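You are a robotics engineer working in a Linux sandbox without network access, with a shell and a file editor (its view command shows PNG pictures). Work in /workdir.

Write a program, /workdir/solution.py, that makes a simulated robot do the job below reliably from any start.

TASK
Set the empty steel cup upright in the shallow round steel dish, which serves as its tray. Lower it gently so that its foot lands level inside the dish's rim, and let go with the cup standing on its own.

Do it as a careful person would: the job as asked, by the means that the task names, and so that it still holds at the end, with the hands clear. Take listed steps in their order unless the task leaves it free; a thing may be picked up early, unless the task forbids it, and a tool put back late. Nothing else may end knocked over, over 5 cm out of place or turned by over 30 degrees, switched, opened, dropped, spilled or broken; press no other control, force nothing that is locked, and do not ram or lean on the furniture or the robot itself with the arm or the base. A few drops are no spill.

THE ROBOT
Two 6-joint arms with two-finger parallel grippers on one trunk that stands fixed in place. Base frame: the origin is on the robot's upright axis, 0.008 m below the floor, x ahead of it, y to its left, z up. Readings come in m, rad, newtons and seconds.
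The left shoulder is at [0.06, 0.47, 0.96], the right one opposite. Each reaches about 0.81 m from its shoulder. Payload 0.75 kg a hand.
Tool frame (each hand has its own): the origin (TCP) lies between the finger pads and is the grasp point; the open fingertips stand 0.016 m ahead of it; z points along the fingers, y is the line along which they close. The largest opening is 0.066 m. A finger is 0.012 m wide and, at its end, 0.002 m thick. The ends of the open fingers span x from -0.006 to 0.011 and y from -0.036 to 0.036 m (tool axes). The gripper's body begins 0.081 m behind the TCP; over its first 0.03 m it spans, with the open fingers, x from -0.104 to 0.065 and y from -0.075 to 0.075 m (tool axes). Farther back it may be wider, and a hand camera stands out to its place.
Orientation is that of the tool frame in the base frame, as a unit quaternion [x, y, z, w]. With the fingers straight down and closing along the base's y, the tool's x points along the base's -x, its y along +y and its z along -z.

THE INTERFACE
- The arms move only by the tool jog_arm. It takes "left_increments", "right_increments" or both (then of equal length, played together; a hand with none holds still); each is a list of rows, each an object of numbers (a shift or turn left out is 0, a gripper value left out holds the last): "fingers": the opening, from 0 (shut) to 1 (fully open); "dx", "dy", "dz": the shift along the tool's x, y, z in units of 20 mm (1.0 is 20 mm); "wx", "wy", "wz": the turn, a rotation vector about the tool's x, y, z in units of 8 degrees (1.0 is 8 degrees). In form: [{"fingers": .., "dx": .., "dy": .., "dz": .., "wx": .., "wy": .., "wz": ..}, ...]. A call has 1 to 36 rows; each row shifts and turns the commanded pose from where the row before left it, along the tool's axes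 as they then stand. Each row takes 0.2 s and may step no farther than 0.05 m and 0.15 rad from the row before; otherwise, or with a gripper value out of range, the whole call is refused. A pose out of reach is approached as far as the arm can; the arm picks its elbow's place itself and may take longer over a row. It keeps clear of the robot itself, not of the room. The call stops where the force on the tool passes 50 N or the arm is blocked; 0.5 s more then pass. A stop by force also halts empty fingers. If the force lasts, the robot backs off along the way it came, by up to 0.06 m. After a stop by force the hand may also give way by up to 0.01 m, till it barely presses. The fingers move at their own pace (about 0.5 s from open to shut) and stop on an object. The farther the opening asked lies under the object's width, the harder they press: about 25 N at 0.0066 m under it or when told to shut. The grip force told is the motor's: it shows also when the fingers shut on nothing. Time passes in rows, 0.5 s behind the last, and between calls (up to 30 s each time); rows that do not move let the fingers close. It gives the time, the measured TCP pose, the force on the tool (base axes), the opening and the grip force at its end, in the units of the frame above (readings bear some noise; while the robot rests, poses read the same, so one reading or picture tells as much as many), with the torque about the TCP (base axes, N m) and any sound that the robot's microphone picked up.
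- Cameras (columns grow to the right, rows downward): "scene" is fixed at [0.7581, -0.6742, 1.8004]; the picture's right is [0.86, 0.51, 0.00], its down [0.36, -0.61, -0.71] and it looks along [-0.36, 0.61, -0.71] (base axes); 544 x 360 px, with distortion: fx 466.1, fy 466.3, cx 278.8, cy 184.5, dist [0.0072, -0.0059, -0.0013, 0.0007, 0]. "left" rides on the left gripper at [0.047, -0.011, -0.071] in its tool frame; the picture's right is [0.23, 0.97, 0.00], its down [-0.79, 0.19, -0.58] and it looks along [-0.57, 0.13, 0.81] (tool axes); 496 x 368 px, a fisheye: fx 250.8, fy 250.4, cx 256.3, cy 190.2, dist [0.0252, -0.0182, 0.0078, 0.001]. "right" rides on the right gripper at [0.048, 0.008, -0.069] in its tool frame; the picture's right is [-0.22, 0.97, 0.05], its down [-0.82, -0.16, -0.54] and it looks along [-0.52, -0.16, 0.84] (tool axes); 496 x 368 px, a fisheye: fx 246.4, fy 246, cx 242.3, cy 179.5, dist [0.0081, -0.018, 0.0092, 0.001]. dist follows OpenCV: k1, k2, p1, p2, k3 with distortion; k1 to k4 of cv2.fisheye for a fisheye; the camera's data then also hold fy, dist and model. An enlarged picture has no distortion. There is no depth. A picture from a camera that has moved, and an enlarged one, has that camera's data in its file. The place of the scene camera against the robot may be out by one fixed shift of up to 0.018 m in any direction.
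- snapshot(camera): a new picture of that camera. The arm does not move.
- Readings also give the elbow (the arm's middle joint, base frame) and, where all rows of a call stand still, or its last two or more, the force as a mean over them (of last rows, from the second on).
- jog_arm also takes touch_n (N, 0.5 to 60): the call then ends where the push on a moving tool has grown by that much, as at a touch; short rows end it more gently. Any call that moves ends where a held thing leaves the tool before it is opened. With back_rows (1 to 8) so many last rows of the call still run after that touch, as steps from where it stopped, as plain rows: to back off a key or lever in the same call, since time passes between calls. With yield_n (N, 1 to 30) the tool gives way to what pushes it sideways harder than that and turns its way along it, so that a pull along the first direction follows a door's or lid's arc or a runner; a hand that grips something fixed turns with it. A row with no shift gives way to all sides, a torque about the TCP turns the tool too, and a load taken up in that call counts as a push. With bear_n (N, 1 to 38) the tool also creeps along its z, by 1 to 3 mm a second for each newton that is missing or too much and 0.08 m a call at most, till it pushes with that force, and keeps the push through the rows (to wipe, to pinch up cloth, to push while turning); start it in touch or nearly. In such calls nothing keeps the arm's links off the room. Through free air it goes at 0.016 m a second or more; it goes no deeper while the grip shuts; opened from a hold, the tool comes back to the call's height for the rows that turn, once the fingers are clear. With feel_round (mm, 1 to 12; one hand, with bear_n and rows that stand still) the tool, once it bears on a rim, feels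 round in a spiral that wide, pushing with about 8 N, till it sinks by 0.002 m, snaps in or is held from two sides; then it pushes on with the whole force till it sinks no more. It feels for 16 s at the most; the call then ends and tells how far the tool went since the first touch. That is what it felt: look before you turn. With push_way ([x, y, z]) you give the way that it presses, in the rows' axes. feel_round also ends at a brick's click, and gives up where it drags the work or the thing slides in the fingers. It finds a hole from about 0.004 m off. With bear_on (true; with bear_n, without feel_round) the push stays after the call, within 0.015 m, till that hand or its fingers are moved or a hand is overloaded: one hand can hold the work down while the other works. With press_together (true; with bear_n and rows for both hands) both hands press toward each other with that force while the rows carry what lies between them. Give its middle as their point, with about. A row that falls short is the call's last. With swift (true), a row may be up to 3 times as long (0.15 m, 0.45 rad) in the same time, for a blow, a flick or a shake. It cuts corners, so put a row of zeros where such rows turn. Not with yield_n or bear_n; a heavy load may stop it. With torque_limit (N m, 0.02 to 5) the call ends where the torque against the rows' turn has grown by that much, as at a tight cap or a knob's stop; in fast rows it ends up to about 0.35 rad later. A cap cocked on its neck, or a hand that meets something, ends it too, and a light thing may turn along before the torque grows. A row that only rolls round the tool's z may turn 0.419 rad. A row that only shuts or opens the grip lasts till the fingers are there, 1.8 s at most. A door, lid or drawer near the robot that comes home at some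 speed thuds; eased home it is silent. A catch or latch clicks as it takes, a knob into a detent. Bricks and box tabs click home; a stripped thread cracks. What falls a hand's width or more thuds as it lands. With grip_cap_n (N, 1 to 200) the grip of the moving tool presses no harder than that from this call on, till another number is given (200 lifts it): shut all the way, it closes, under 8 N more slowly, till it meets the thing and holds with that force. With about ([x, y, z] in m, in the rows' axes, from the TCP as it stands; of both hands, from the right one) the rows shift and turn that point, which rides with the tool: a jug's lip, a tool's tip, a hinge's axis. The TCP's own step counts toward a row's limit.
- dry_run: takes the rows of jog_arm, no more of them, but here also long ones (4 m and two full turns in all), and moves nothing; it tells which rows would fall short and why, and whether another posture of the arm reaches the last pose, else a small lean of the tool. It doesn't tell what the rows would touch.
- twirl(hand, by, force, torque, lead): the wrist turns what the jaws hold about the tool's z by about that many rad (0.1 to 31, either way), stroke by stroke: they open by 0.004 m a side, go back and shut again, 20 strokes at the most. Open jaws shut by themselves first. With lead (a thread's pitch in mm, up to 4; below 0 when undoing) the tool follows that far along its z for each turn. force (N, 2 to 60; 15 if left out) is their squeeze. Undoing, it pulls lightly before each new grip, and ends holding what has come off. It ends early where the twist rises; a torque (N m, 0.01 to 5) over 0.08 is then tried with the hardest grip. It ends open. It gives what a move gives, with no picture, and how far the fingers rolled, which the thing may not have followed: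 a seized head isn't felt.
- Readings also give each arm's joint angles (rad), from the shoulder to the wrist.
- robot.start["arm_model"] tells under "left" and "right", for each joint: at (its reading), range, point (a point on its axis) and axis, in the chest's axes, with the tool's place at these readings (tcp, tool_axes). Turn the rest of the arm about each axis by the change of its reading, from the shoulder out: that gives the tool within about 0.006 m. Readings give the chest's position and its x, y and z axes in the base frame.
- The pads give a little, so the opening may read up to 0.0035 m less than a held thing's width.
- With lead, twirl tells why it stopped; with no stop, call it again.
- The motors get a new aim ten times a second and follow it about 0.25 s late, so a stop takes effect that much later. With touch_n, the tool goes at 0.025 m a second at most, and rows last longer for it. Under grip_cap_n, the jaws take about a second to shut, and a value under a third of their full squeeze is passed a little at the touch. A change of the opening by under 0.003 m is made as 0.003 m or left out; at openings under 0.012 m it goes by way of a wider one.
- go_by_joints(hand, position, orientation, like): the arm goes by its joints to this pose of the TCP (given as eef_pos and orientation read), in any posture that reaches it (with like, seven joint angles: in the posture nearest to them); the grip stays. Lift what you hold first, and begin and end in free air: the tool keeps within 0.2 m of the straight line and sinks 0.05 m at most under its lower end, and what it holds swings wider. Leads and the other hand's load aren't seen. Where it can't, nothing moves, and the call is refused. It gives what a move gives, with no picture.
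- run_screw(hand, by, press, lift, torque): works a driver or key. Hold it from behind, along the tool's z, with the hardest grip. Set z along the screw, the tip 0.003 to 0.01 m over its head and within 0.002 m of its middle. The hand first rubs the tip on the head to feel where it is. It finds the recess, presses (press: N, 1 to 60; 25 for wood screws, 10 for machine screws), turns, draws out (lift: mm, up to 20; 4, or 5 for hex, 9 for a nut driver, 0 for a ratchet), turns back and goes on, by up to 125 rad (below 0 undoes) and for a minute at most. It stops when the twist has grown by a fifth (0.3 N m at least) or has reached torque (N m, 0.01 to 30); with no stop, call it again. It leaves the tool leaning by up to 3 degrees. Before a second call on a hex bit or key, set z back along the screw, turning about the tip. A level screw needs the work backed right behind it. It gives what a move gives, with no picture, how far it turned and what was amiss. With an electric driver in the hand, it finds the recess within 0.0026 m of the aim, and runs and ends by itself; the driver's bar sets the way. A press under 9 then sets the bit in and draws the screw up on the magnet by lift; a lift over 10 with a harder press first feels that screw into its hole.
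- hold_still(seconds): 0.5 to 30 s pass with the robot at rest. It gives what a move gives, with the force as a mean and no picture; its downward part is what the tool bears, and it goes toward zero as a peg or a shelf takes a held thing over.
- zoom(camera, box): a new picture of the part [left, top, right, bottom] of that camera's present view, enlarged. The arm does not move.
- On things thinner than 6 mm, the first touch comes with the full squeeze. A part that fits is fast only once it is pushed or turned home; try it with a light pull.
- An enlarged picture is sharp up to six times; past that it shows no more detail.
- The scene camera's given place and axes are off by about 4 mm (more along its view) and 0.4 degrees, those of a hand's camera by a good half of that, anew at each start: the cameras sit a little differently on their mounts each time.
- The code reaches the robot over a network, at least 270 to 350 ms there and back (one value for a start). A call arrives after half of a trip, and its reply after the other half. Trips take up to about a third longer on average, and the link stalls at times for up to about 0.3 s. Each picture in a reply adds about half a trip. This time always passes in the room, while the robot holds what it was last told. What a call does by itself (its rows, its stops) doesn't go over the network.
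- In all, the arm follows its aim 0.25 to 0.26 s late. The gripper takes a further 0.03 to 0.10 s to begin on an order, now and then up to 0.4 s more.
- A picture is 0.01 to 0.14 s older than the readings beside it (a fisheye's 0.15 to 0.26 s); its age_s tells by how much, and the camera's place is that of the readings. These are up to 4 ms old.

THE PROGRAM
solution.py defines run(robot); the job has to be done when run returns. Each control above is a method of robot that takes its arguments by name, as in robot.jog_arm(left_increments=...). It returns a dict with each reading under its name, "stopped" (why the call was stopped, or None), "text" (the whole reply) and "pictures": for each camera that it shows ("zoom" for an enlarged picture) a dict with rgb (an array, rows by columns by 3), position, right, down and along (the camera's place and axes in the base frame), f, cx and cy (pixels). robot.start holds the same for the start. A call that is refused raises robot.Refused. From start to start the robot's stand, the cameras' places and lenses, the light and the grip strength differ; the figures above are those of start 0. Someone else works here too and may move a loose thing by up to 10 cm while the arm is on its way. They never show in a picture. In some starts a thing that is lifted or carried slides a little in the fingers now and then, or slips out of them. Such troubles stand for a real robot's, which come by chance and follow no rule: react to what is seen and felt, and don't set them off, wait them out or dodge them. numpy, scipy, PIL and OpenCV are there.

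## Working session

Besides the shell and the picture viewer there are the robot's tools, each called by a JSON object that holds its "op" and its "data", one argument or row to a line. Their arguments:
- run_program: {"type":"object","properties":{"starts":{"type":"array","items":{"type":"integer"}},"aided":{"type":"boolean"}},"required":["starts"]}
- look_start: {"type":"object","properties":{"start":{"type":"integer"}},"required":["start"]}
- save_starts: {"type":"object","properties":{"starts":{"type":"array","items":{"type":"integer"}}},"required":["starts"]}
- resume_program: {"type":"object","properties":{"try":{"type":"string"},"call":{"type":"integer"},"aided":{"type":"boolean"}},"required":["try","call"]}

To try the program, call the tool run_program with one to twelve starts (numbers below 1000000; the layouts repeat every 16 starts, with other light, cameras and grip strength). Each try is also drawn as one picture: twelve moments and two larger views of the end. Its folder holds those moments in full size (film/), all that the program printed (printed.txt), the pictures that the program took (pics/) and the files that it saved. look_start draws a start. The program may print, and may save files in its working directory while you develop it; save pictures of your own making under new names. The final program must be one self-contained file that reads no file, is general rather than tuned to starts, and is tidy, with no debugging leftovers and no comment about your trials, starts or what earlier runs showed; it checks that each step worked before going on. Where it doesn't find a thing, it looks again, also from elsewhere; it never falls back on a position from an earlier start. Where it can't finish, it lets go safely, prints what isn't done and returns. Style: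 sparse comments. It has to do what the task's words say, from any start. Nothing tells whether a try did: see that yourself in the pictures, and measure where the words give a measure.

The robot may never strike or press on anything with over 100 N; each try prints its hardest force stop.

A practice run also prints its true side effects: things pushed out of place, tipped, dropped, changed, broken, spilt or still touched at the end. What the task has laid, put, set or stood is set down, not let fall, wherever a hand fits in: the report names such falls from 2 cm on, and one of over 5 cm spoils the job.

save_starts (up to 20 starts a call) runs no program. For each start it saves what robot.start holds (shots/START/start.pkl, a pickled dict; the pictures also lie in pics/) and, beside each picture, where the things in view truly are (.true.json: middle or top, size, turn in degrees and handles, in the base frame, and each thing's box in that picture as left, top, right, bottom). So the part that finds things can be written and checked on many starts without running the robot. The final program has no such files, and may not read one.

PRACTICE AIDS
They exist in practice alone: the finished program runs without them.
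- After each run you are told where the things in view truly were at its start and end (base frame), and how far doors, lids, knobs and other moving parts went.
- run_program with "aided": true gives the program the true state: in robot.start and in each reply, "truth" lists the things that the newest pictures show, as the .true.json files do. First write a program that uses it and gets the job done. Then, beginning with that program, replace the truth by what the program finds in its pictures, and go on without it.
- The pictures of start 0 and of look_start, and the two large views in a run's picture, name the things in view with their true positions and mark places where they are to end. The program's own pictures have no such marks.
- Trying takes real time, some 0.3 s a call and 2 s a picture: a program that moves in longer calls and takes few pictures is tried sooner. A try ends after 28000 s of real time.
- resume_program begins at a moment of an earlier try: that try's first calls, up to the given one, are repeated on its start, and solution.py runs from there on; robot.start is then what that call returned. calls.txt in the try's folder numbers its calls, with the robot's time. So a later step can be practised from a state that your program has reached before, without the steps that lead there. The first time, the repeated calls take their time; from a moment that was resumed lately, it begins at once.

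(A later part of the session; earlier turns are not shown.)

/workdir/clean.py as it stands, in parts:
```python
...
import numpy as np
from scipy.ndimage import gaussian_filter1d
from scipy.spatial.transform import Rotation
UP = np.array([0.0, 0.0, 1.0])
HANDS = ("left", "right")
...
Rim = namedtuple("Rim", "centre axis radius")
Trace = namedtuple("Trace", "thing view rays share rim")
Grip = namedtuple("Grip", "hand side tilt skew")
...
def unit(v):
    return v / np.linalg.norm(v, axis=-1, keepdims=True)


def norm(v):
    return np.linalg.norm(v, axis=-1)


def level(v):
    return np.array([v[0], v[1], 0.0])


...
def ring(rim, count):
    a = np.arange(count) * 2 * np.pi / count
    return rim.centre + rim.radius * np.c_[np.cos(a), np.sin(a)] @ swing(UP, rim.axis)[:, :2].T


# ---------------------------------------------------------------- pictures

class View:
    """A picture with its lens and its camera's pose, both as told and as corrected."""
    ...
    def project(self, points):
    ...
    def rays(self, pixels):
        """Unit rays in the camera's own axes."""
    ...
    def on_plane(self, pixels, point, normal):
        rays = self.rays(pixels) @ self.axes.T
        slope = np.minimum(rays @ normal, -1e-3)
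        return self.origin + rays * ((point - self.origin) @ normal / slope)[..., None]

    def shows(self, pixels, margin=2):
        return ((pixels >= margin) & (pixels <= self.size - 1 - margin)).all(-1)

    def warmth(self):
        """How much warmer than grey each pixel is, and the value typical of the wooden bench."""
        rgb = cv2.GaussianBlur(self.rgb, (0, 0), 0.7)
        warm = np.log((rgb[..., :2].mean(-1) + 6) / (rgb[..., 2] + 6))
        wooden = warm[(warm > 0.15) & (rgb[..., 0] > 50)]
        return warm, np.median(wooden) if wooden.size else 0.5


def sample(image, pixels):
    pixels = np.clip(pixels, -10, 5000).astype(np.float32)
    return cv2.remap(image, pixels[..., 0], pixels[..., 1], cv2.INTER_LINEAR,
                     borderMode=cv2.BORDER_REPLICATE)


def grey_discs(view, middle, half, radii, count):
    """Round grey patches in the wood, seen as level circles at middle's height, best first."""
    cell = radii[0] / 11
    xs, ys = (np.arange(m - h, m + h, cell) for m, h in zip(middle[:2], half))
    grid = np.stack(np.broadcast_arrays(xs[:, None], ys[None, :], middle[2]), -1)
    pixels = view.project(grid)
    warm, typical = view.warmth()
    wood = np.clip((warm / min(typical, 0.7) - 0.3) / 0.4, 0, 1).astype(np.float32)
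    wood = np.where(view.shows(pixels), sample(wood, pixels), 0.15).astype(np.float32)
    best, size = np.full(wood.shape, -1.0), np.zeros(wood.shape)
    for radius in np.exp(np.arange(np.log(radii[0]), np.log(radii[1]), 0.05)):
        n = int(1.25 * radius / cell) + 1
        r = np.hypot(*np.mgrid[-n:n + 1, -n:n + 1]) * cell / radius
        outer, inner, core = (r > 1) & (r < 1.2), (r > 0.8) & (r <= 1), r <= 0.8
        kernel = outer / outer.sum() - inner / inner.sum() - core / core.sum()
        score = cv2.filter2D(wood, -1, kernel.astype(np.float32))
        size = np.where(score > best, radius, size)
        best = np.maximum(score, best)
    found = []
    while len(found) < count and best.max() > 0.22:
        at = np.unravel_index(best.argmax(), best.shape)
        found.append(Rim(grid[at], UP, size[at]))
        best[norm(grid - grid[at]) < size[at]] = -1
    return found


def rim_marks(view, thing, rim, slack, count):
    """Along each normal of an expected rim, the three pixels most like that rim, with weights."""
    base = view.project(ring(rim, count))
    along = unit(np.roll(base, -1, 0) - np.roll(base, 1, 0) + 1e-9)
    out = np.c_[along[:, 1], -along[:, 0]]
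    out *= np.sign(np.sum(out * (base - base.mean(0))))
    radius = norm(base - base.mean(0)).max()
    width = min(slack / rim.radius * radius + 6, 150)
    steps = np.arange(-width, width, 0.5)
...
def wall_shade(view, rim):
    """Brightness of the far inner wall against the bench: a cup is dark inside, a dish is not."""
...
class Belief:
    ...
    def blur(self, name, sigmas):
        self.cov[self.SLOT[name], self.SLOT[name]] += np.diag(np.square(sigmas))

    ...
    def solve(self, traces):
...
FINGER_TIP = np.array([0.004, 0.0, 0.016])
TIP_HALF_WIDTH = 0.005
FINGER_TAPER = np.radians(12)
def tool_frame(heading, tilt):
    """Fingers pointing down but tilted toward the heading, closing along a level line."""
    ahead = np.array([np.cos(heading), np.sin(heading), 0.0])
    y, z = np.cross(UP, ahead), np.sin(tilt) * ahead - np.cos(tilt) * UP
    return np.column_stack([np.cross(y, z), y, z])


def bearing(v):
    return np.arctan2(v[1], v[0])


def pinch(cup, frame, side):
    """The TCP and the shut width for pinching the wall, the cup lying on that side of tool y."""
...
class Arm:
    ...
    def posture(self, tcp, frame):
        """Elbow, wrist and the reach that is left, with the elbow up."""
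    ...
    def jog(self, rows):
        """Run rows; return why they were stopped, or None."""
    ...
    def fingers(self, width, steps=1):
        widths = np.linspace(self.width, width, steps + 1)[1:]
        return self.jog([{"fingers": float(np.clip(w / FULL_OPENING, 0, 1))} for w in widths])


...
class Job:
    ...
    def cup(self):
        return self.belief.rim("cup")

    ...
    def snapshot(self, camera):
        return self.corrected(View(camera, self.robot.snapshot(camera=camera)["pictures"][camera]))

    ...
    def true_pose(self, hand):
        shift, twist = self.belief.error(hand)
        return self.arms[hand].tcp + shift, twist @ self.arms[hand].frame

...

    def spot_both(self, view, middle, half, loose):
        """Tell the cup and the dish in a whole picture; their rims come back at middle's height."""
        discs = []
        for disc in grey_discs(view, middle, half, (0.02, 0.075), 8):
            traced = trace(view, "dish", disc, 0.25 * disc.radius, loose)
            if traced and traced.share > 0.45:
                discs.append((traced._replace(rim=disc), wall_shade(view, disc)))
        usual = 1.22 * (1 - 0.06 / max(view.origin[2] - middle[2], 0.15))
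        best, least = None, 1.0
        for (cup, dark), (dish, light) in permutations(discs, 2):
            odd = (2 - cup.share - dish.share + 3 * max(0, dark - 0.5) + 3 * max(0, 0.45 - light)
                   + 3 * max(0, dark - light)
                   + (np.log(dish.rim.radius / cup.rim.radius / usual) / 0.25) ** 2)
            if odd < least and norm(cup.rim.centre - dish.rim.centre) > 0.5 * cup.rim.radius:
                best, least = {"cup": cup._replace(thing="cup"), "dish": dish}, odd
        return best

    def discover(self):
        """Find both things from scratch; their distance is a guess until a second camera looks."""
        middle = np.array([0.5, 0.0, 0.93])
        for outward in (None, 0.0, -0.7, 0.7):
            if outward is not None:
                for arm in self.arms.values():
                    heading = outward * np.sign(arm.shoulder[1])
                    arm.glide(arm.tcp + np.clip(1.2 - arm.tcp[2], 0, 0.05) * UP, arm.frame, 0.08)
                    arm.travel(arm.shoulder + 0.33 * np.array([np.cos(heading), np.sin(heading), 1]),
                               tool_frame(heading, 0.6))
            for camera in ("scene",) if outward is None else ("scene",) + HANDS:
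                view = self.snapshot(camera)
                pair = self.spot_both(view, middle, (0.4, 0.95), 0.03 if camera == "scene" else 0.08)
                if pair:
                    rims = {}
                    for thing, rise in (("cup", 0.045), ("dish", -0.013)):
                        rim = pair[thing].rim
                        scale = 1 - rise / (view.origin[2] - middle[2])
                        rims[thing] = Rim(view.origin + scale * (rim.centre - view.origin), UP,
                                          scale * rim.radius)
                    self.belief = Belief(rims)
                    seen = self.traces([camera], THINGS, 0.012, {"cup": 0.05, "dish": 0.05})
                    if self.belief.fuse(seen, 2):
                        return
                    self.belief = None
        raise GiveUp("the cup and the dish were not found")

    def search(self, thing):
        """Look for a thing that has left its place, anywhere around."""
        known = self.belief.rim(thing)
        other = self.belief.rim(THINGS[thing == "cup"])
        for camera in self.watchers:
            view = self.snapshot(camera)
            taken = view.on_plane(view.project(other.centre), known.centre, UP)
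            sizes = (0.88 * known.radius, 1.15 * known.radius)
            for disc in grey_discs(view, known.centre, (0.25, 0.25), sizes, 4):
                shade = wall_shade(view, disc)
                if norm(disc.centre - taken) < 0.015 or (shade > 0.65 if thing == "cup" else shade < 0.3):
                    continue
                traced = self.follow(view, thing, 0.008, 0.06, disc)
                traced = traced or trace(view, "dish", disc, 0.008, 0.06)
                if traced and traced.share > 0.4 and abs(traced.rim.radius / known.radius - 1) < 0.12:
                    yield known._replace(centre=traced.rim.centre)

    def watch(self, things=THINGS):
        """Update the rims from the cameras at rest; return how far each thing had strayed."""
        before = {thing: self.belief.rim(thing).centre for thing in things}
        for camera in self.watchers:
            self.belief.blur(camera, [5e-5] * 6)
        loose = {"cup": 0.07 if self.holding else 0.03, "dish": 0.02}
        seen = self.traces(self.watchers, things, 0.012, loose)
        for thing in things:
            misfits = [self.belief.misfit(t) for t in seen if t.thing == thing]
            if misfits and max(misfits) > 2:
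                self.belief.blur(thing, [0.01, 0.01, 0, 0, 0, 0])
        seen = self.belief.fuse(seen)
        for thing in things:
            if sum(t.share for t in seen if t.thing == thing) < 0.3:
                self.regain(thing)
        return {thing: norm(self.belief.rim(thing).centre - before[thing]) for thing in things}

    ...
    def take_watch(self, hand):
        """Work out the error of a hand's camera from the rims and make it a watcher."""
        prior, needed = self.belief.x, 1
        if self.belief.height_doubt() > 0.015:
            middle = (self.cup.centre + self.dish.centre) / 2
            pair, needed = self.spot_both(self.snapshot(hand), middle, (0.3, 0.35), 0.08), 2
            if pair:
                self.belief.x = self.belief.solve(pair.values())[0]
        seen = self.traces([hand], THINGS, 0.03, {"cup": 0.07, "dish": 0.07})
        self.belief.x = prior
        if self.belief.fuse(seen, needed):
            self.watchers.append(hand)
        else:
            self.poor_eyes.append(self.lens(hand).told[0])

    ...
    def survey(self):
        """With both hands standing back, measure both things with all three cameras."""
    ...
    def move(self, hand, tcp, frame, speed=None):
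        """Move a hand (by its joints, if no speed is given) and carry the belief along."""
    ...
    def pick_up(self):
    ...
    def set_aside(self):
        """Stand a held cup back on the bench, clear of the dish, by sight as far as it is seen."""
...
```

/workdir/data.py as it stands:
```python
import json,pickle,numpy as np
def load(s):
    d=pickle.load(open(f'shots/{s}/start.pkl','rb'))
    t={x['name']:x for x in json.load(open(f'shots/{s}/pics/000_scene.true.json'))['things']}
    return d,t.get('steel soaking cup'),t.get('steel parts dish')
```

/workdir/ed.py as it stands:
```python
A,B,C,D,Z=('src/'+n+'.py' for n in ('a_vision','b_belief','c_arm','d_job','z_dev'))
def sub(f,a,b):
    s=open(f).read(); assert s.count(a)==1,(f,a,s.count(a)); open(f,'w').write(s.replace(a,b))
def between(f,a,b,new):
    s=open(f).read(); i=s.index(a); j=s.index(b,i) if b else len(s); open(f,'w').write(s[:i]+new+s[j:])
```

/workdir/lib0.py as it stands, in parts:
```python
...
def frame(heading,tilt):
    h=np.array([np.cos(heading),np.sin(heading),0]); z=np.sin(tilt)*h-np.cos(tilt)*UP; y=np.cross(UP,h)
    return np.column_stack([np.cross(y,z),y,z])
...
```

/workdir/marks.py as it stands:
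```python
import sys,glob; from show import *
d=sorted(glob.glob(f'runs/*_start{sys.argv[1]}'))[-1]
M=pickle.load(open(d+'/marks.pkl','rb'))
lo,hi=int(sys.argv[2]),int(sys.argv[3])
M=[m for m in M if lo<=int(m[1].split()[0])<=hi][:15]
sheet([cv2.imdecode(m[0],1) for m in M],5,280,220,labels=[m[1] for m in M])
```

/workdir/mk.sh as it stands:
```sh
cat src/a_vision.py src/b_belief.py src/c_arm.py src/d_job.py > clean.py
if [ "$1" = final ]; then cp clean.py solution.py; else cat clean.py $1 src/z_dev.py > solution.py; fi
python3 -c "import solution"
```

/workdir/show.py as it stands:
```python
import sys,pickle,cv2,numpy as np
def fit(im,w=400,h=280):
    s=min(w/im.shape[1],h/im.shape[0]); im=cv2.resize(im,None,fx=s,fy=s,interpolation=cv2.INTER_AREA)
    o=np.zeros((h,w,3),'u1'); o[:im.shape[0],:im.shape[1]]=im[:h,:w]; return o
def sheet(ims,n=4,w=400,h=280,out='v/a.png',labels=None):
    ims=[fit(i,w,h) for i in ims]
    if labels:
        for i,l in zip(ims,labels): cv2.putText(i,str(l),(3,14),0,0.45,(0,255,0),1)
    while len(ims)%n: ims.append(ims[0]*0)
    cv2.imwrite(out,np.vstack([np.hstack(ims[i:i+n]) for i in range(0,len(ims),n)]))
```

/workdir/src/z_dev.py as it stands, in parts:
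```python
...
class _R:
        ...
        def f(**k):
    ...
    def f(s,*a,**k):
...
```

```bash
cd /workdir && python3 summ.py
```

```text
014_start11 ['87', '80.0'] ['right 1 [ 20. -15.]'] err 2.3 lift [' tilt 5/0'] land ['[ 0 0 30] tilt 0/0'] end [ 1 1 30] tilt 0/0 dishmoves 0 rej 0
014_start2 ['281', '311.6'] ['left -1 [35. 15.]', 'left -1 [37.5 15. ]', 'right -1 [40. 15.]', 'left -1 [45. 15.]', 'right -1 [40.  0.]'] err 2.4 lift [' tilt 13/0', ' tilt 21/0', ' tilt 18/0', ' tilt 16/0', ' tilt 8/0'] land ['[ -1 -169 33] tilt 1/0', '[ -2 -170 29] tilt 0/0', '[ 31 -215 39] tilt 1/0', '[ 30 -210 29] tilt 0/0', '[ 1 0 33] tilt 0/0'] end [ 2 0 33] tilt 0/0 dishmoves 0 rej 0
      41 !! carry Retry a pose is out of reach
      86 > regain cup
      88 !! carry Retry a pose is out of reach
      98 > regain cup
      147 !! carry Retry a pose is out of reach
      198 !! carry Retry a pose is out of reach
      208 > regain cup
014_start3 ['90', '86.3'] ['left -1 [30. 35.]'] err 1.8 lift [' tilt 4/0'] land ['[ 0 -2 33] tilt 0/0'] end [ 0 -1 32] tilt 0/0 dishmoves 1 rej 0
014_start6 ['20', '9.3'] [] err 1.7 lift [] land [] end [ -21 -180 30] tilt 0/0 dishmoves 0 rej 0
014_start7 ['96', '98.3'] ['right 1 [27.5  0. ]'] err 1.2 lift [' tilt 0/0'] land ['[ 1 1 30] tilt 0/0'] end [ 1 1 30] tilt 0/0 dishmoves 0 rej 0
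014_start9 ['90', '86.9'] ['right 1 [40.  0.]'] err 1.7 lift [' tilt 4/0'] land ['[ 1 1 33] tilt 0/0'] end [ 1 2 33] tilt 0/0 dishmoves 0 rej 0
```

```bash
cd /workdir && awk '($1>=32 && $1<=52) || ($1>=80 && $1<=88) || ($1>=236 && $1<=262)' runs/014_start2/log.txt | sed 's/[a-z][a-z]:[0-9.]*\/[0-9.]* //g; s/  */ /g' | cut -c1-170
```

```text
 32 31.8 move l [ 405. -53. 1023.] miss [-0.1 -0.3 -2.8] [0.4 0.6 0.1] w 34.1 F [ 14. -25. 7.] spare 42
 33 33.5 move l [ 407. -52. 1017.] miss [ 1.2 0.8 -1.3] [ 0.4 -0.2 -0.1] w 34.1 F [ 16. -26. 6.] spare 46
 35 33.5 watch foot-seat [ -4. -167.9 -3.8] lean [0. 0.] | true [ -3 -168 29] tilt 0/0 err [-1. 0.1 0.3]
 36 37.0 fingers 2.9
 36 37.0 grip left -1 [35. 15.] w,depth [ 8.1 27.8]
 36 37.0 > carry
 37 39.3 move l [ 406. -52. 1049.] miss [-0.9 -0.5 -3. ] [ 0.7 0.6 -0.1] w 2.9 F [-16. 26. -11.] spare 33
 41 39.3 watch foot-seat [ 12.9 -180.9 29.5] lean [-7.3 9.8] | true [ 9 -175 61] tilt 13/0 err [-1. 0.6 0.8]
 41 39.3 !! carry Retry a pose is out of reach
 41 39.3 > set_aside
 42 45.0 move l [ 398. -51. 1023.] miss [ 0.1 -0.8 -1.9] [-0.1 -0. 0.1] w 2.9 F [-17. 30. -12.] spare 6
 44 45.0 watch foot-seat [ -1. -168.6 0.2] lean [-0.5 0. ] | true [ -1 -169 33] tilt 1/0 err [-0.3 0.4 0.3]
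 45 48.6 move l [ 396. -52. 1019.] miss [ 0.7 -1.3 2.7] [-0.5 -0.4 0.2] w 2.9 F [ 18. -32. 12.] spare 9
 47 48.6 watch foot-seat [ -3. -170.2 -3.4] lean [-0.3 0.7] | true [ -2 -170 29] tilt 1/0 err [-1.2 0.2 0.7]
 47 48.6 > let_go
 48 51.4 fingers 27.3
 49 54.2 move l [ 388. -38. 1054.] miss [ 0.6 0.8 -5. ] [0.9 0.5 0.1] w 27.3 F [ 2. -2. -7.] spare 5
 49 54.2 > survey
 50 56.9 move l [ 361. 3. 1129.] miss [-0.6 -0.1 5. ] [-0.9 -0.5 -0.1] w 27.3 F [ 15. -26. 13.] spare 11
 52 59.8 move l [ 180. 177. 1271.] miss [ 1.9 -7.1 -7.1] [ 1.2 0.6 -0.2] w 27.3 F [ 5. -10. 13.] spare 60
 80 84.8 watch foot-seat [ -2.8 -170.1 -3.9] lean [0.1 0.1] | true [ -2 -170 29] tilt 0/0 err [-0.7 -0. 0.2]
 81 93.0 fingers 7.0
 81 93.0 grip left -1 [37.5 15. ] w,depth [ 8.5 26.6]
 81 93.0 > carry
 82 95.3 move l [ 405. -55. 1050.] miss [-0.2 0.8 1.5] [-0.2 0. -0. ] w 3.1 F [-13. 24. -12.] spare 40
 86 95.3 > regain cup
 88 95.3 regained foot-seat [ 19.6 -193.4 31.9] lean [-13.4 15.4] | true [ 11 -183 62] tilt 21/0 err [-0.2 -0.2 0.5]
 88 95.3 watch foot-seat [ 19.6 -193.4 31.9] lean [-13.4 15.4] | true [ 11 -183 62] tilt 21/0 err [-0.2 -0.2 0.5]
 88 95.3 !! carry Retry a pose is out of reach
 88 95.3 > set_aside
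 88 95.3 > let_go
239 267.6 watch foot-seat [ 58.5 -236.3 22.1] lean [-4.5 -5.8] | true [ 56 -240 54] tilt 8/0 err [-0.5 -0.1 1. ]
240 271.7 move r [ 411. -121. 1052.] miss [-0.1 0.4 2.7] [ 0.4 -0.3 0.1] w 4.8 F [-11. -13. -8.] spare 139
244 271.7 watch foot-seat [ 60.2 -235.2 28.2] lean [-1. -0.6] | true [ 60 -236 61] tilt 2/0 err [-0.5 0.4 0.3]
245 276.5 move r [ 394. -63. 1048.] miss [-1.3 0.8 -1. ] [-0.2 0.7 -0.1] w 4.8 F [-10. -12. -6.] spare 108
249 276.5 watch foot-seat [ 42.4 -175.2 23.7] lean [ 0.9 -0.2] | true [ 44 -176 56] tilt 0/0 err [-1. 0.7 0.8]
250 281.3 move r [ 378. -6. 1048.] miss [ 1.7 0.2 -1.3] [ 0. -0.4 0.1] w 4.8 F [-11. -18. -8.] spare 80
254 281.3 watch foot-seat [ 30.6 -116.6 23.8] lean [-0.4 -0. ] | true [ 31 -117 57] tilt 1/0 err [-0.6 0.4 -0.1]
255 286.2 move r [ 361. 51. 1050.] miss [-0.8 0.3 0.1] [ 0. 0.3 -0.3] w 4.8 F [-13. -24. -10.] spare 44
257 286.2 watch foot-seat [ 14.3 -57.9 24.9] lean [ 0.2 -0.1] | true [ 15 -58 58] tilt 0/0 err [-0.6 0. 0. ]
258 289.9 move r [ 345. 107. 1049.] miss [ 0.3 0. -0.7] [-0.1 -0.3 0. ] w 4.8 F [-14. -29. -12.] spare 7
260 289.9 watch foot-seat [ 1.1 -0.1 24.4] lean [-0.5 0.1] | true [ 1 0 57] tilt 1/0 err [-0.3 -0. 0.5]
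260 289.9 > lower
261 293.3 move r [ 346. 109. 1026.] miss [ 0.6 1.9 -8.8] [-0.6 0.6 0.3] w 4.8 F [18. 37. 9.] spare 11
```

```bash
cd /workdir && python3 marks.py 2 30 50
```

```text
(no output)
```

View /workdir/v/a.png

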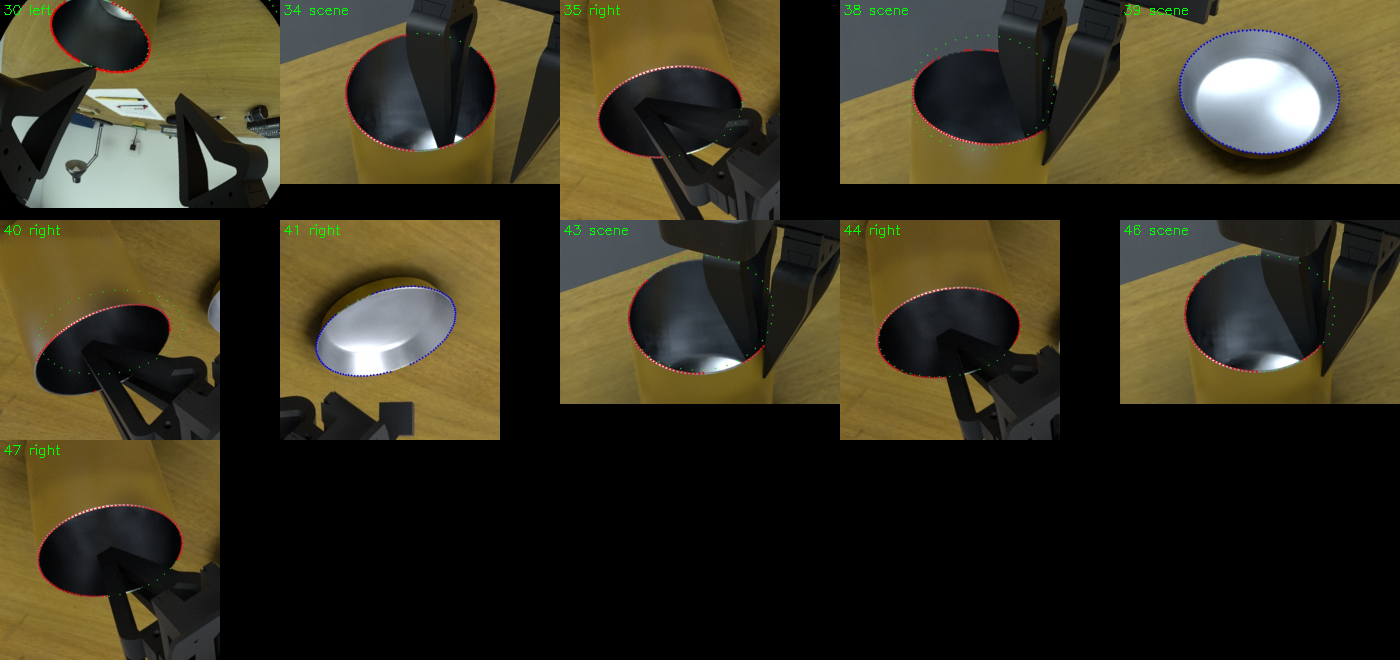

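```bash
cd /workdir && cat > t_reach.py <<'E'
from clean import *
from data import load
class R:
    def __init__(s,st): s.start=st
def mt(j,h,c,Rr,margin=.015):
    a=j.arms[h]
    for t in range(0,75,2):
        for side in (1,):
            for sk in (0,-15,15,-35,35):
                out=level(c-a.shoulder); f=tool_frame(bearing(out)-side*Rr/norm(out)+np.radians(sk),np.radians(t))
                tcp=pinch(Rim(c,UP,Rr),f,side)[0]
                if a.posture(tcp+.03*UP,f)[2]>margin: return t
    return 99
rows={}
for s in range(80):
    st,c,d=load(s); j=Job(R(st)); Rr=c['size'][0]/2
    if s==0: print(j.arms['left'].links,j.arms['left'].shoulder,st['arm_model']['left']['range'])
    cc=np.r_[c['centre'][:2],c['foot_top_z'][1]]; dd=np.r_[d['centre'][:2],cc[2]+.004]
    T={(h,k):mt(j,h,p,Rr) for h in HANDS for k,p in(('c',cc),('d',dd))}
    one=min(max(T[h,'c'],T[h,'d']) for h in HANDS); rel=max(min(T[h,k] for h in HANDS) for k in 'cd')
    rows.setdefault(s%16,[]).append('%2d/%2d'%(one,rel)+(' c(%.2f,%.2f) d(%.2f,%.2f) z%.2f'%(*cc[:2],*dd[:2],cc[2]) if s<16 else ''))
for k,v in rows.items(): print(k,' '.join(v))
E
python3 t_reach.py
```

```text
[0.30588705 0.29998682 0.19972053] [0.06   0.47   0.9598] [[-3.05433, 3.05433], [-1.81514, 1.22173], [0.0, 0.0], [0.03491, 3.10669], [-3.05433, 3.05433], [-1.8326, 2.19911], [-3.05433, 3.05433]]
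0 44/32 c(0.49,-0.15) d(0.51,0.03) z1.02 44/32 44/32 44/32 44/32
1 38/20 c(0.49,-0.12) d(0.48,0.04) z1.00 38/20 38/20 38/20 38/20
2 32/ 0 c(0.37,-0.08) d(0.37,0.09) z1.03 32/ 0 32/ 0 32/ 0 32/ 0
3 18/ 0 c(0.39,-0.07) d(0.38,0.08) z0.91 18/ 0 18/ 0 18/ 0 18/ 0
4  0/ 0 c(0.45,0.44) d(0.42,0.61) z1.03  0/ 0  0/ 0  0/ 0  0/ 0
5 40/32 c(0.48,-0.02) d(0.51,0.15) z1.05 40/32 40/32 40/32 40/32
6 68/46 c(0.55,-0.13) d(0.57,0.05) z1.05 68/46 68/46 68/46 68/46
7 14/ 0 c(0.40,-0.11) d(0.38,0.05) z0.91 14/ 0 14/ 0 14/ 0 14/ 0
8 16/ 0 c(0.35,-0.11) d(0.34,0.05) z1.01 16/ 0 16/ 0 16/ 0 16/ 0
9 38/38 c(0.51,-0.20) d(0.52,-0.02) z1.04 38/38 38/38 38/38 38/38
10  0/ 0 c(0.38,-0.15) d(0.41,-0.02) z0.93  0/ 0  0/ 0  0/ 0  0/ 0
11  0/ 0 c(0.36,-0.13) d(0.34,0.03) z0.91  0/ 0  0/ 0  0/ 0  0/ 0
12  0/ 0 c(0.35,-0.17) d(0.35,-0.01) z0.93  0/ 0  0/ 0  0/ 0  0/ 0
13  2/ 0 c(0.39,-0.10) d(0.35,0.04) z0.89  2/ 0  2/ 0  2/ 0  2/ 0
14  0/ 0 c(0.37,-0.16) d(0.39,-0.02) z0.93  0/ 0  0/ 0  0/ 0  0/ 0
15  8/ 8 c(0.37,-0.20) d(0.39,-0.02) z1.03  0/ 0  0/ 0  0/ 0  0/ 0
```

```bash
cd /workdir && cat > t_top.py <<'E'
from clean import *
from data import load
from show import sheet
ims=[]
for s in range(16):
    st,c,d=load(s); v=View('scene',st['pictures']['scene']); z=c['foot_top_z'][0]
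    y0=(c['centre'][1]+d['centre'][1])/2
    xs=np.linspace(.75,.1,260); ys=np.linspace(y0+.3,y0-.3,240)
    g=np.stack(np.broadcast_arrays(xs[:,None],ys[None],z),-1)
    im=np.ascontiguousarray(sample(v.rgb,v.project(g))[...,::-1].astype('u1'))
    for x in (.2,.3,.4,.5,.6): r=int((.75-x)*400); cv2.line(im,(0,r),(12,r),(0,0,255)); cv2.putText(im,'%.1f'%x,(13,r+4),0,.35,(0,0,255))
    ims.append(im)
sheet(ims,8,190,206,labels=range(16))
E
python3 t_top.py
```

```text
(no output)
```

View /workdir/v/a.png

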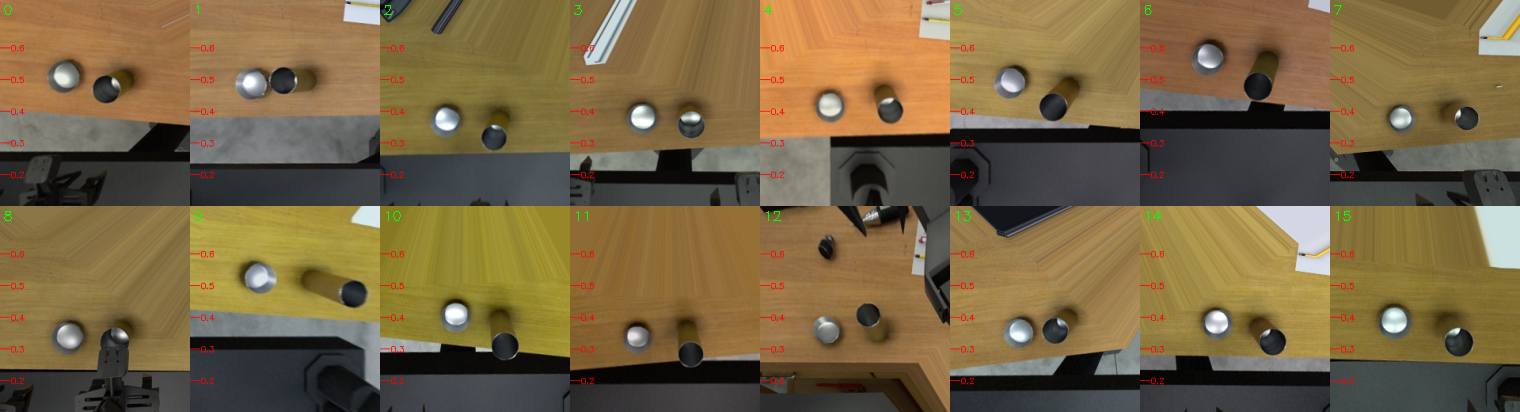

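```bash
cd /workdir && cat > x_pinch.py <<'E'

import inspect as _i
_D=[0.02]
def pinch(cup, frame, side):
    ahead = unit(np.cross(frame[:, 1], cup.axis))
    tilt = np.arctan2(frame[:, 2] @ ahead, -frame[:, 2] @ cup.axis)
    run, drop = TIP_HALF_WIDTH * np.cos(tilt), TIP_HALF_WIDTH * np.sin(tilt)
    slope = np.tan(np.clip(tilt + FINGER_TAPER, 0.01, 1.35))
    depth = _D[0]
    front = run + max(0.0, (depth - drop) * np.tan(FINGER_TAPER - tilt))
    back = run + (depth + drop) * slope
    inner = np.sqrt((cup.radius - 0.002) ** 2 - ((front + back) / 2) ** 2)
    tip = (cup.centre - side * np.cross(cup.axis, ahead) * (inner + cup.radius) / 2
           + ahead * (back - front) / 2 - depth * cup.axis)
    return tip - frame @ FINGER_TIP, cup.radius - inner, depth + abs(drop)
def run(robot):
    j=Job(robot); j.survey()
    for tilt,dep,cap in TRIALS:
        _D[0]=dep/1e3; j.grip=Grip('right',-1,np.radians(tilt),0); a=j.arm; out=[]
        robot.jog_arm(right_increments=[{'dx':0.0}],grip_cap_n=cap)
        def note():
            j.belief.blur('cup',[.004]*3+[.1,.1,0]); j.watch(['cup']); f=j.true_pose('right')[1]; ah=unit(np.cross(f[:,1],UP)); c=j.cup
            tip=j.true_pose('right')[0]+f@FINGER_TIP-c.centre
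            out.append('w%.1f p%.0f s%.0f d%.0f a%.0f'%(a.width*1e3,np.degrees(c.axis@ah),np.degrees(c.axis@f[:,1])*j.grip.side,-tip@c.axis*1e3,tip@np.cross(f[:,1],c.axis)*1e3))
        try:
            j.pick_up(); note(); p=a.tcp.copy()
            j.move('right',p+.025*UP,a.frame,.03); note()
            a.jog([{'dx':0.}]*30); note()
            j.set_aside()
        except Retry as e: out.append(str(e)); j.holding and j.set_aside()
        a.fingers(.066)
        print(tilt,dep,cap,' | '.join(out))
TRIALS=[(35,26,200),(35,14,200),(35,26,10),(50,8,200),(50,12,200),(50,17,200),(50,12,10),(50,22,200),(20,26,200),(60,8,200)]
E
sh mk.sh x_pinch.py
```

```text
(no output)
```

{"op": "run_program", "data": {
  "starts": [2],
  "aided": true
}}

```text
start 2: the program ran to its end; ended at 103 s after 130 calls; force stops 0; side effects: none; picture: runs/015_start2/film.png
truly, at the start (base frame, m): steel soaking cup middle [0.371, -0.08, 0.993], turned -87.0 degrees; steel parts dish middle [0.374, 0.088, 0.964], turned -108.0 degrees; yellow pencil middle [0.622, -0.295, 0.96], turned 10.0 degrees; router bit holder middle [0.672, 0.109, 0.973], turned -30.0 degrees
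truly, at the end (base frame, m): steel soaking cup middle [0.311, -0.153, 0.993], turned -87.0 degrees; steel parts dish middle [0.374, 0.088, 0.964], turned -108.0 degrees; yellow pencil middle [0.622, -0.295, 0.96], turned 10.0 degrees; pen button middle [0.682, -0.215, 0.962], slid to -0.0 (shut 0.0, open 0.005); router bit holder middle [0.672, 0.109, 0.973], turned -30.0 degrees; screwdriver chuck middle [0.722, -0.011, 0.975], turned to -0.0 degrees (shut 0.0, open 360.0); red click pen middle [0.689, -0.284, 0.964], turned 167.0 degrees; knurled collet nut middle [0.689, 0.099, 0.973], turned to 0.0 degrees (shut 0.0, open 180.0); round-over router bit middle [0.693, 0.096, 0.973], turned -30.0 degrees; torque setting sleeve middle [0.739, -0.057, 0.975], turned to 0.0 degrees (shut 0.0, open 1800.0)
truly, parts that move: screwdriver chuck turns from 0 (shut) to 360 (open) degrees: -0 at the start, -0 to -0 on the way, -0 at the end; knurled collet nut turns from 0 (shut) to 180 (open) degrees: 0 at the start, 0 to 0 on the way, 0 at the end; torque setting sleeve turns from 0 (shut) to 1800 (open) degrees: 0 at the start, 0 to 0 on the way, 0 at the end; pen button slides from 0 (shut) to 5 (open) mm: -0 at the start, -0 to -0 on the way, -0 at the end
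35 26 200 the cup is lost from sight
35 14 200 the cup is lost from sight
35 26 10 the cup is lost from sight
50 8 200 the cup is lost from sight
50 12 200 the cup is lost from sight
50 17 200 the cup is lost from sight
50 12 10 the cup is lost from sight
50 22 200 the cup is lost from sight
20 26 200 the cup is lost from sight
60 8 200 the cup is lost from sight
```

```bash
cd /workdir && sed -n '12,20p' runs/015_start2/log.txt | sed 's/  */ /g' | cut -c1-150; python3 -c "
from show import *; import glob
f=sorted(glob.glob('runs/015_start2/pics/*.png'))[19:31]
sheet([cv2.imread(x) for x in f],4,340,230,labels=[x[-13:] for x in f])"
```

```text
 30 20.8 !! regain Lost the cup is lost from sight
 31 26.4 fingers 66.0
 32 27.5 > pick_up
 33 29.0 move r [ 326. -82. 1121.] miss [-0.9 -0.2 0.3] [-0.3 0.2 -0.5] w 66.0 F [ 2. 0. -10.] spare 123
 37 29.0 > regain cup
 41 29.0 !! regain Lost the cup is lost from sight
 42 34.8 fingers 66.0
 43 35.9 > pick_up
 44 37.4 move r [ 331. -77. 1111.] miss [-0.4 1. 1.9] [ 0.5 -0.1 -0.1] w 66.0 F [-1. 2. 7.] spare 127
```

View /workdir/v/a.png

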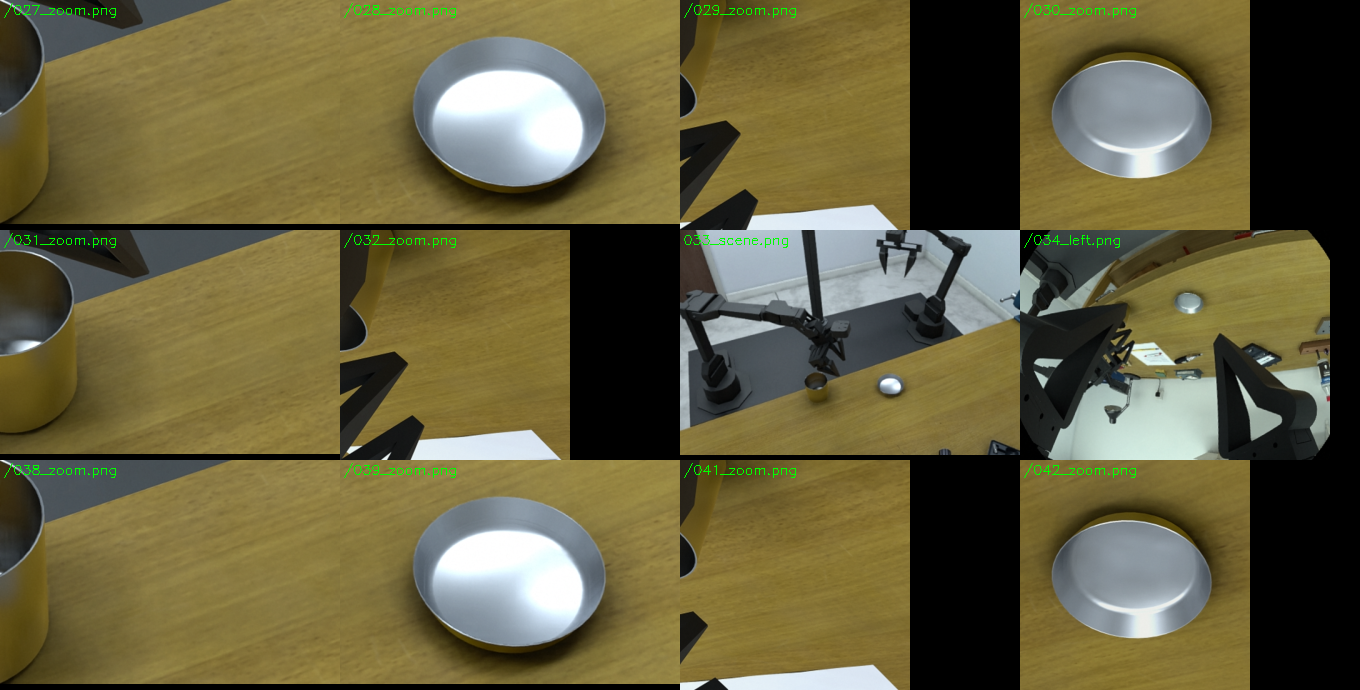

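```bash
cd /workdir && python3 - <<'E'
from ed import *
between(A,'def grey_discs(','def rim_marks','''def grey_discs(view, middle, half, radii, count):
    """Grey patches whose outline is a level circle at middle's height, with scores, best first."""
    cell = radii[0] / 11
    xs, ys = (np.arange(m - h, m + h, cell) for m, h in zip(middle[:2], half))
    grid = np.stack(np.broadcast_arrays(xs[:, None], ys[None, :], middle[2]), -1)
    pixels = view.project(grid)
    shown = view.shows(pixels)
    wood = np.where(shown, sample(view.wood(), pixels), 0.3)
    gx, gy = np.gradient(np.log(sample(view.rgb, pixels) + 25), axis=(0, 1))
    # Squared complex gradients give an edge's direction whichever side is the brighter.
    edges = gaussian_filter(((gx + 1j * gy) ** 2).sum(-1), 0.8)
    edges *= shown / (gaussian_filter((gx ** 2 + gy ** 2).sum(-1), 0.8) + 0.004)
    best, size = np.full(wood.shape, -1.0), np.zeros(wood.shape)
    for radius in np.exp(np.arange(np.log(radii[0]), np.log(radii[1]), 0.05)):
        n = int(1.25 * radius / cell) + 1
        x, y = np.mgrid[-n:n + 1, -n:n + 1] * cell / radius
        r, twice = np.hypot(x, y), 2 * np.arctan2(y, x)
        line, outer, inner = np.exp(-((r - 1) / 0.07) ** 2), (r > 1) & (r < 1.2), r <= 1
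        score = (cv2.filter2D(edges.real, -1, line * np.cos(twice) / line.sum())
                 + cv2.filter2D(edges.imag, -1, line * np.sin(twice) / line.sum())
                 + cv2.filter2D(wood, -1, 0.15 * outer / outer.sum() - 0.3 * inner / inner.sum()))
        size = np.where(score > best, radius, size)
        best = np.maximum(score, best)
    found = []
    while len(found) < count and best.max() > 0.25:
        at = np.unravel_index(best.argmax(), best.shape)
        found.append((Rim(grid[at], UP, size[at]), best[at]))
        best[norm(grid - grid[at]) < 0.8 * size[at]] = -1
    return found


''')
sub(A,'import gaussian_filter1d','import gaussian_filter, gaussian_filter1d')
sub(A,'''        return warm, np.median(wooden) if wooden.size else 0.5
''','''        return warm, np.median(wooden) if wooden.size else 0.5

    def wood(self):
        warm, typical = self.warmth()
        return np.clip((warm / min(typical, 0.7) - 0.3) / 0.4, 0, 1).astype(np.float32)
''')
E
sh mk.sh; cat > t_det2.py <<'E'
import json,time
from clean import *
from data import load
def pic(p):
    d=json.load(open(p+'.json')); d['rgb']=cv2.imread(p+'.png')[...,::-1]; return d
def ev(v,c,d,mid,half,tol=.6):
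    D=grey_discs(v,mid,half,(.02,.075),8); out=[]
    idx=[]
    for t in (c,d):
        p=v.on_plane(v.project(np.array(t)),mid,UP)
        k=[i for i,(r,s) in enumerate(D) if norm(r.centre-p)<tol*r.radius and i not in idx]
        idx+=k[:1]; out+= [k[0],D[k[0]][1],wall_shade(v,D[k[0]][0]),D[k[0]][0].radius*(v.origin[2]-t[2])/(v.origin[2]-mid[2])] if k else [9,0,0,0]
    return out+[max([s for i,(r,s) in enumerate(D) if i not in idx]+[0])]
def top(t): return t['centre'][:2]+t['foot_top_z'][1:]
np.set_printoptions(precision=2,suppress=True,linewidth=150)
R=[]; t0=time.time()
for s in range(80):
    st,c,d=load(s); r=ev(View('scene',st['pictures']['scene']),top(c),top(d),np.array([.5,0,.93]),(.4,.95)); r[3]/=c['size'][0]/2; r[7]/=d['size'][0]/2; R.append(r)
    if max(r[0],r[4])>1 or abs(r[3]-1)>.12 or abs(r[7]-1)>.12: print(s,np.array(r))
print(np.percentile(R,[0,10,50,90,100],axis=0),(time.time()-t0)/80)
st,c,d=load(2); print(np.array(ev(View('scene',pic('runs/015_start2/pics/033_scene')),[.311,-.153,1.031],top(d),np.array([.5,0,.93]),(.4,.95))))
for f in ['2/pics/014_right','2/pics/017_left','3/pics/014_right','3/pics/017_left','5/pics/011_left','5/pics/012_right','7/pics/014_right','7/pics/017_left']:
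    v=View('left',pic('runs/011_start'+f)); print(f,[('%.2f/%.2f/%.0f'%(s,wall_shade(v,r),r.radius*1e3)) for r,s in grey_discs(v,np.array([.4,0.03,.946]),(.3,.35),(.02,.075),4)])
E
python3 t_det2.py
```

```text
0 [0.   0.98 0.26 0.99 1.   0.86 1.38 0.8  0.57]
1 [0.   0.88 0.25 0.99 1.   0.71 1.48 0.79 0.54]
2 [0.   0.94 0.41 0.95 1.   0.91 2.24 0.81 0.48]
3 [0.   0.98 0.44 1.   1.   0.96 2.18 0.82 0.57]
4 [0.   0.95 0.27 0.99 1.   0.93 1.28 0.8  0.51]
5 [0.   1.01 0.22 0.97 1.   0.85 1.77 0.78 0.49]
6 [0.   0.98 0.15 0.97 9.   0.   0.   0.   0.88]
7 [0.   0.97 0.31 1.   1.   0.92 1.75 0.78 0.5 ]
8 [2.   0.57 0.37 0.98 0.   0.91 1.48 0.81 0.58]
10 [1.   0.95 0.25 0.98 3.   0.42 0.87 0.88 0.96]
11 [0.   0.96 0.21 0.96 1.   0.92 1.4  0.77 0.45]
13 [0.   0.97 0.33 0.97 1.   0.92 1.78 0.81 0.51]
14 [0.   1.   0.22 0.98 1.   0.95 1.84 0.82 0.47]
15 [0.   1.   0.23 0.99 1.   0.95 2.15 0.81 0.56]
17 [0.   0.99 0.3  1.   1.   0.93 1.64 0.79 0.53]
18 [0.   0.99 0.18 0.98 1.   0.92 1.7  0.79 0.44]
20 [0.   0.94 0.19 0.96 1.   0.89 2.25 0.8  0.56]
23 [0.   1.01 0.37 1.   1.   0.9  1.28 0.83 0.47]
26 [9.   0.   0.   0.   1.   0.86 0.85 1.05 0.96]
27 [0.   0.99 0.23 1.   1.   0.95 1.5  0.79 0.47]
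30 [1.   0.93 0.25 0.98 0.   0.94 1.72 0.8  0.55]
31 [0.   0.97 0.34 0.98 9.   0.   0.   0.   0.91]
32 [0.   1.   0.3  0.98 1.   0.9  1.77 0.78 0.51]
34 [1.   0.89 0.44 1.01 0.   0.89 2.29 0.81 0.5 ]
35 [0.   0.93 0.5  0.99 1.   0.92 2.13 0.78 0.62]
36 [0.   0.97 0.3  0.97 1.   0.95 1.7  0.79 0.46]
37 [0.   0.97 0.33 0.99 1.   0.91 1.29 0.77 0.53]
38 [0.   0.92 0.17 0.9  5.   0.44 0.65 0.63 0.7 ]
40 [0.   1.   0.21 0.97 1.   0.92 1.23 0.77 0.44]
41 [0.   1.   0.14 0.93 1.   0.92 1.72 0.8  0.48]
42 [0.   0.98 0.24 0.98 1.   0.96 1.8  0.82 0.44]
45 [0.   0.94 0.35 1.01 1.   0.92 1.77 0.79 0.51]
46 [0.   0.98 0.31 0.98 1.   0.93 1.68 0.82 0.53]
47 [0.   0.99 0.18 0.96 1.   0.97 1.98 0.81 0.48]
48 [0.   1.   0.22 0.99 1.   0.96 1.76 0.8  0.5 ]
49 [0.   0.98 0.36 0.96 1.   0.93 1.69 0.79 0.47]
50 [0.   0.92 0.41 0.96 1.   0.91 1.58 0.8  0.58]
51 [0.   1.03 0.15 0.96 1.   0.95 1.53 0.81 0.47]
52 [0.   0.92 0.32 0.96 1.   0.86 2.01 0.8  0.47]
53 [0.   1.02 0.2  0.99 1.   0.93 1.92 0.79 0.47]
57 [0.   0.98 0.25 0.95 1.   0.93 1.57 0.79 0.45]
58 [0.   1.01 0.17 0.98 1.   0.94 1.66 0.79 0.46]
61 [0.   0.93 0.32 0.97 1.   0.92 1.79 0.81 0.56]
63 [0.   1.   0.3  0.99 1.   0.94 1.61 0.81 0.57]
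66 [0.   0.98 0.31 0.96 1.   0.94 2.01 0.8  0.46]
68 [0.   0.93 0.2  0.96 1.   0.84 1.84 0.8  0.58]
69 [0.   0.97 0.39 1.01 9.   0.   0.   0.   0.94]
72 [0.   0.98 0.27 1.02 1.   0.9  1.67 0.81 0.49]
73 [0.   1.   0.26 0.99 1.   0.93 1.38 0.81 0.57]
77 [0.   0.99 0.34 1.01 1.   0.96 1.84 0.83 0.52]
78 [0.   1.03 0.15 0.98 1.   0.91 1.48 0.8  0.48]
79 [0.   0.99 0.29 0.98 1.   0.89 1.52 0.83 0.54]
[[0.   0.   0.   0.   0.   0.   0.   0.   0.41]
 [0.   0.91 0.18 0.95 1.   0.73 0.63 0.78 0.45]
 [0.   0.98 0.25 0.98 1.   0.91 1.39 0.81 0.51]
 [0.   1.01 0.37 1.   1.   0.95 1.98 1.03 0.64]
 [9.   1.03 0.5  1.02 9.   0.98 2.29 1.05 0.96]] 1.493032243847847
[1.   0.73 0.49 0.04 0.   0.92 2.11 0.04 0.46]
2/pics/014_right ['0.93/0.32/49', '0.78/1.09/52', '0.54/0.27/22', '0.54/2.12/20']
2/pics/017_left ['0.86/1.10/49', '0.71/0.33/47', '0.45/0.21/20', '0.45/1.21/30']
3/pics/014_right ['0.97/0.35/33', '0.87/0.92/35', '0.60/1.66/35', '0.56/0.50/27']
3/pics/017_left ['0.91/0.26/35', '0.78/1.69/28', '0.48/0.99/23', '0.47/0.44/20']
5/pics/011_left ['0.86/0.87/47', '0.66/0.27/45', '0.42/0.36/22', '0.40/1.30/23']
5/pics/012_right ['0.97/0.22/52', '0.72/0.80/54', '0.46/0.50/35', '0.39/1.11/30']
7/pics/014_right ['0.97/0.41/28', '0.91/0.85/30', '0.55/0.67/22', '0.55/0.52/20']
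7/pics/017_left ['0.82/0.28/28', '0.79/1.52/28', '0.46/0.48/35', '0.45/1.16/23']
```

```bash
cd /workdir && sed -i 's/0.15 \* outer \/ outer.sum() - 0.3 \* inner \/ inner.sum()/0.5 * (outer \/ outer.sum() - inner \/ inner.sum())/' src/a_vision.py && sh mk.sh && python3 t_det2.py | cut -c1-120 | tail -22
```

```text
[[0.   0.8  0.15 0.9  0.   0.94 0.45 0.96 0.44]
 [0.   1.15 0.17 0.96 0.   1.1  0.57 0.99 0.51]
 [0.   1.28 0.25 0.99 1.   1.18 0.7  1.01 0.62]
 [1.   1.32 0.37 1.01 1.   1.27 0.85 1.04 0.75]
 [1.   1.34 0.5  1.04 1.   1.32 1.03 1.05 0.88]] 1.5322895973920823
[1.   0.76 0.49 0.04 0.   1.14 0.84 0.05 0.54]
2/pics/014_right ['1.20/0.32/49', '1.08/1.09/52', '0.63/0.28/23', '0.62/1.06/36']
2/pics/017_left ['1.18/1.10/49', '0.97/0.32/49', '0.56/0.52/20', '0.55/0.88/38']
3/pics/014_right ['1.28/0.35/33', '1.19/0.92/35', '0.73/1.64/36', '0.71/0.23/20']
3/pics/017_left ['1.17/0.26/36', '0.99/0.80/36', '0.70/0.44/20', '0.63/1.55/38']
5/pics/011_left ['1.19/0.87/47', '0.93/0.27/45', '0.51/0.69/35', '0.48/1.07/20']
5/pics/012_right ['1.26/0.22/52', '1.03/0.80/54', '0.57/1.10/30', '0.52/0.50/35']
7/pics/014_right ['1.28/0.41/28', '1.23/0.85/30', '0.74/0.52/20', '0.72/0.89/33']
7/pics/017_left ['1.07/0.85/35', '1.04/0.28/30', '0.62/0.41/49', '0.60/0.48/35']
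```

```bash
cd /workdir && python3 - <<'E'
from ed import *
sub(A,'best.max() > 0.25','best.max() > 0.45')
between(D,'    def spot_both(','    def discover','''    def spot_both(self, view, middle, half):
        """Tell the cup and the dish in a whole picture; their rims come back at middle's height."""
        discs = [(disc, score, wall_shade(view, disc))
                 for disc, score in grey_discs(view, middle, half, (0.02, 0.075), 6)]
        usual = 1.22 * (1 - 0.06 / max(view.origin[2] - middle[2], 0.15))
        best, most = None, 1.4
        for (cup, cup_score, dark), (dish, dish_score, light) in permutations(discs, 2):
            score = (cup_score + dish_score - (np.log(dish.radius / cup.radius / usual) / 0.3) ** 2
                     - 3 * (max(0, dark - 0.55) + max(0, 0.45 - light) + max(0, dark - light)))
            if score > most:
                best, most = {"cup": cup, "dish": dish}, score
        return best

''')
sub(D,'(0.4, 0.95), 0.03 if camera == "scene" else 0.08)','(0.4, 0.95))')
sub(D,'rim = pair[thing].rim','rim = pair[thing]')
between(D,'            for disc in grey_discs(view, known.centre','    def watch','''            for disc, _ in grey_discs(view, known.centre, (0.25, 0.25), sizes, 3):
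                shade = wall_shade(view, disc)
                if norm(disc.centre - taken) > 0.015 and (shade < 0.7 if thing == "cup" else shade > 0.3):
                    yield known._replace(centre=disc.centre, axis=UP)

''')
sub(D,'''            pair, needed = self.spot_both(self.snapshot(hand), middle, (0.3, 0.35), 0.08), 2
            if pair:
                self.belief.x = self.belief.solve(pair.values())[0]
''','''            view, needed = self.snapshot(hand), 2
            pair = self.spot_both(view, middle, (0.3, 0.35)) or {}
            rough = [Trace(thing, view, view.rays(view.project(ring(rim, 24))), 1, rim)
                     for thing, rim in pair.items()]
            self.belief.x = self.belief.solve(rough)[0]
''')
sub('x_pinch.py',"j.holding and j.set_aside()\n","j.holding and j.set_aside(); j.survey()\n")
E
sh mk.sh x_pinch.py
```

```text
(no output)
```

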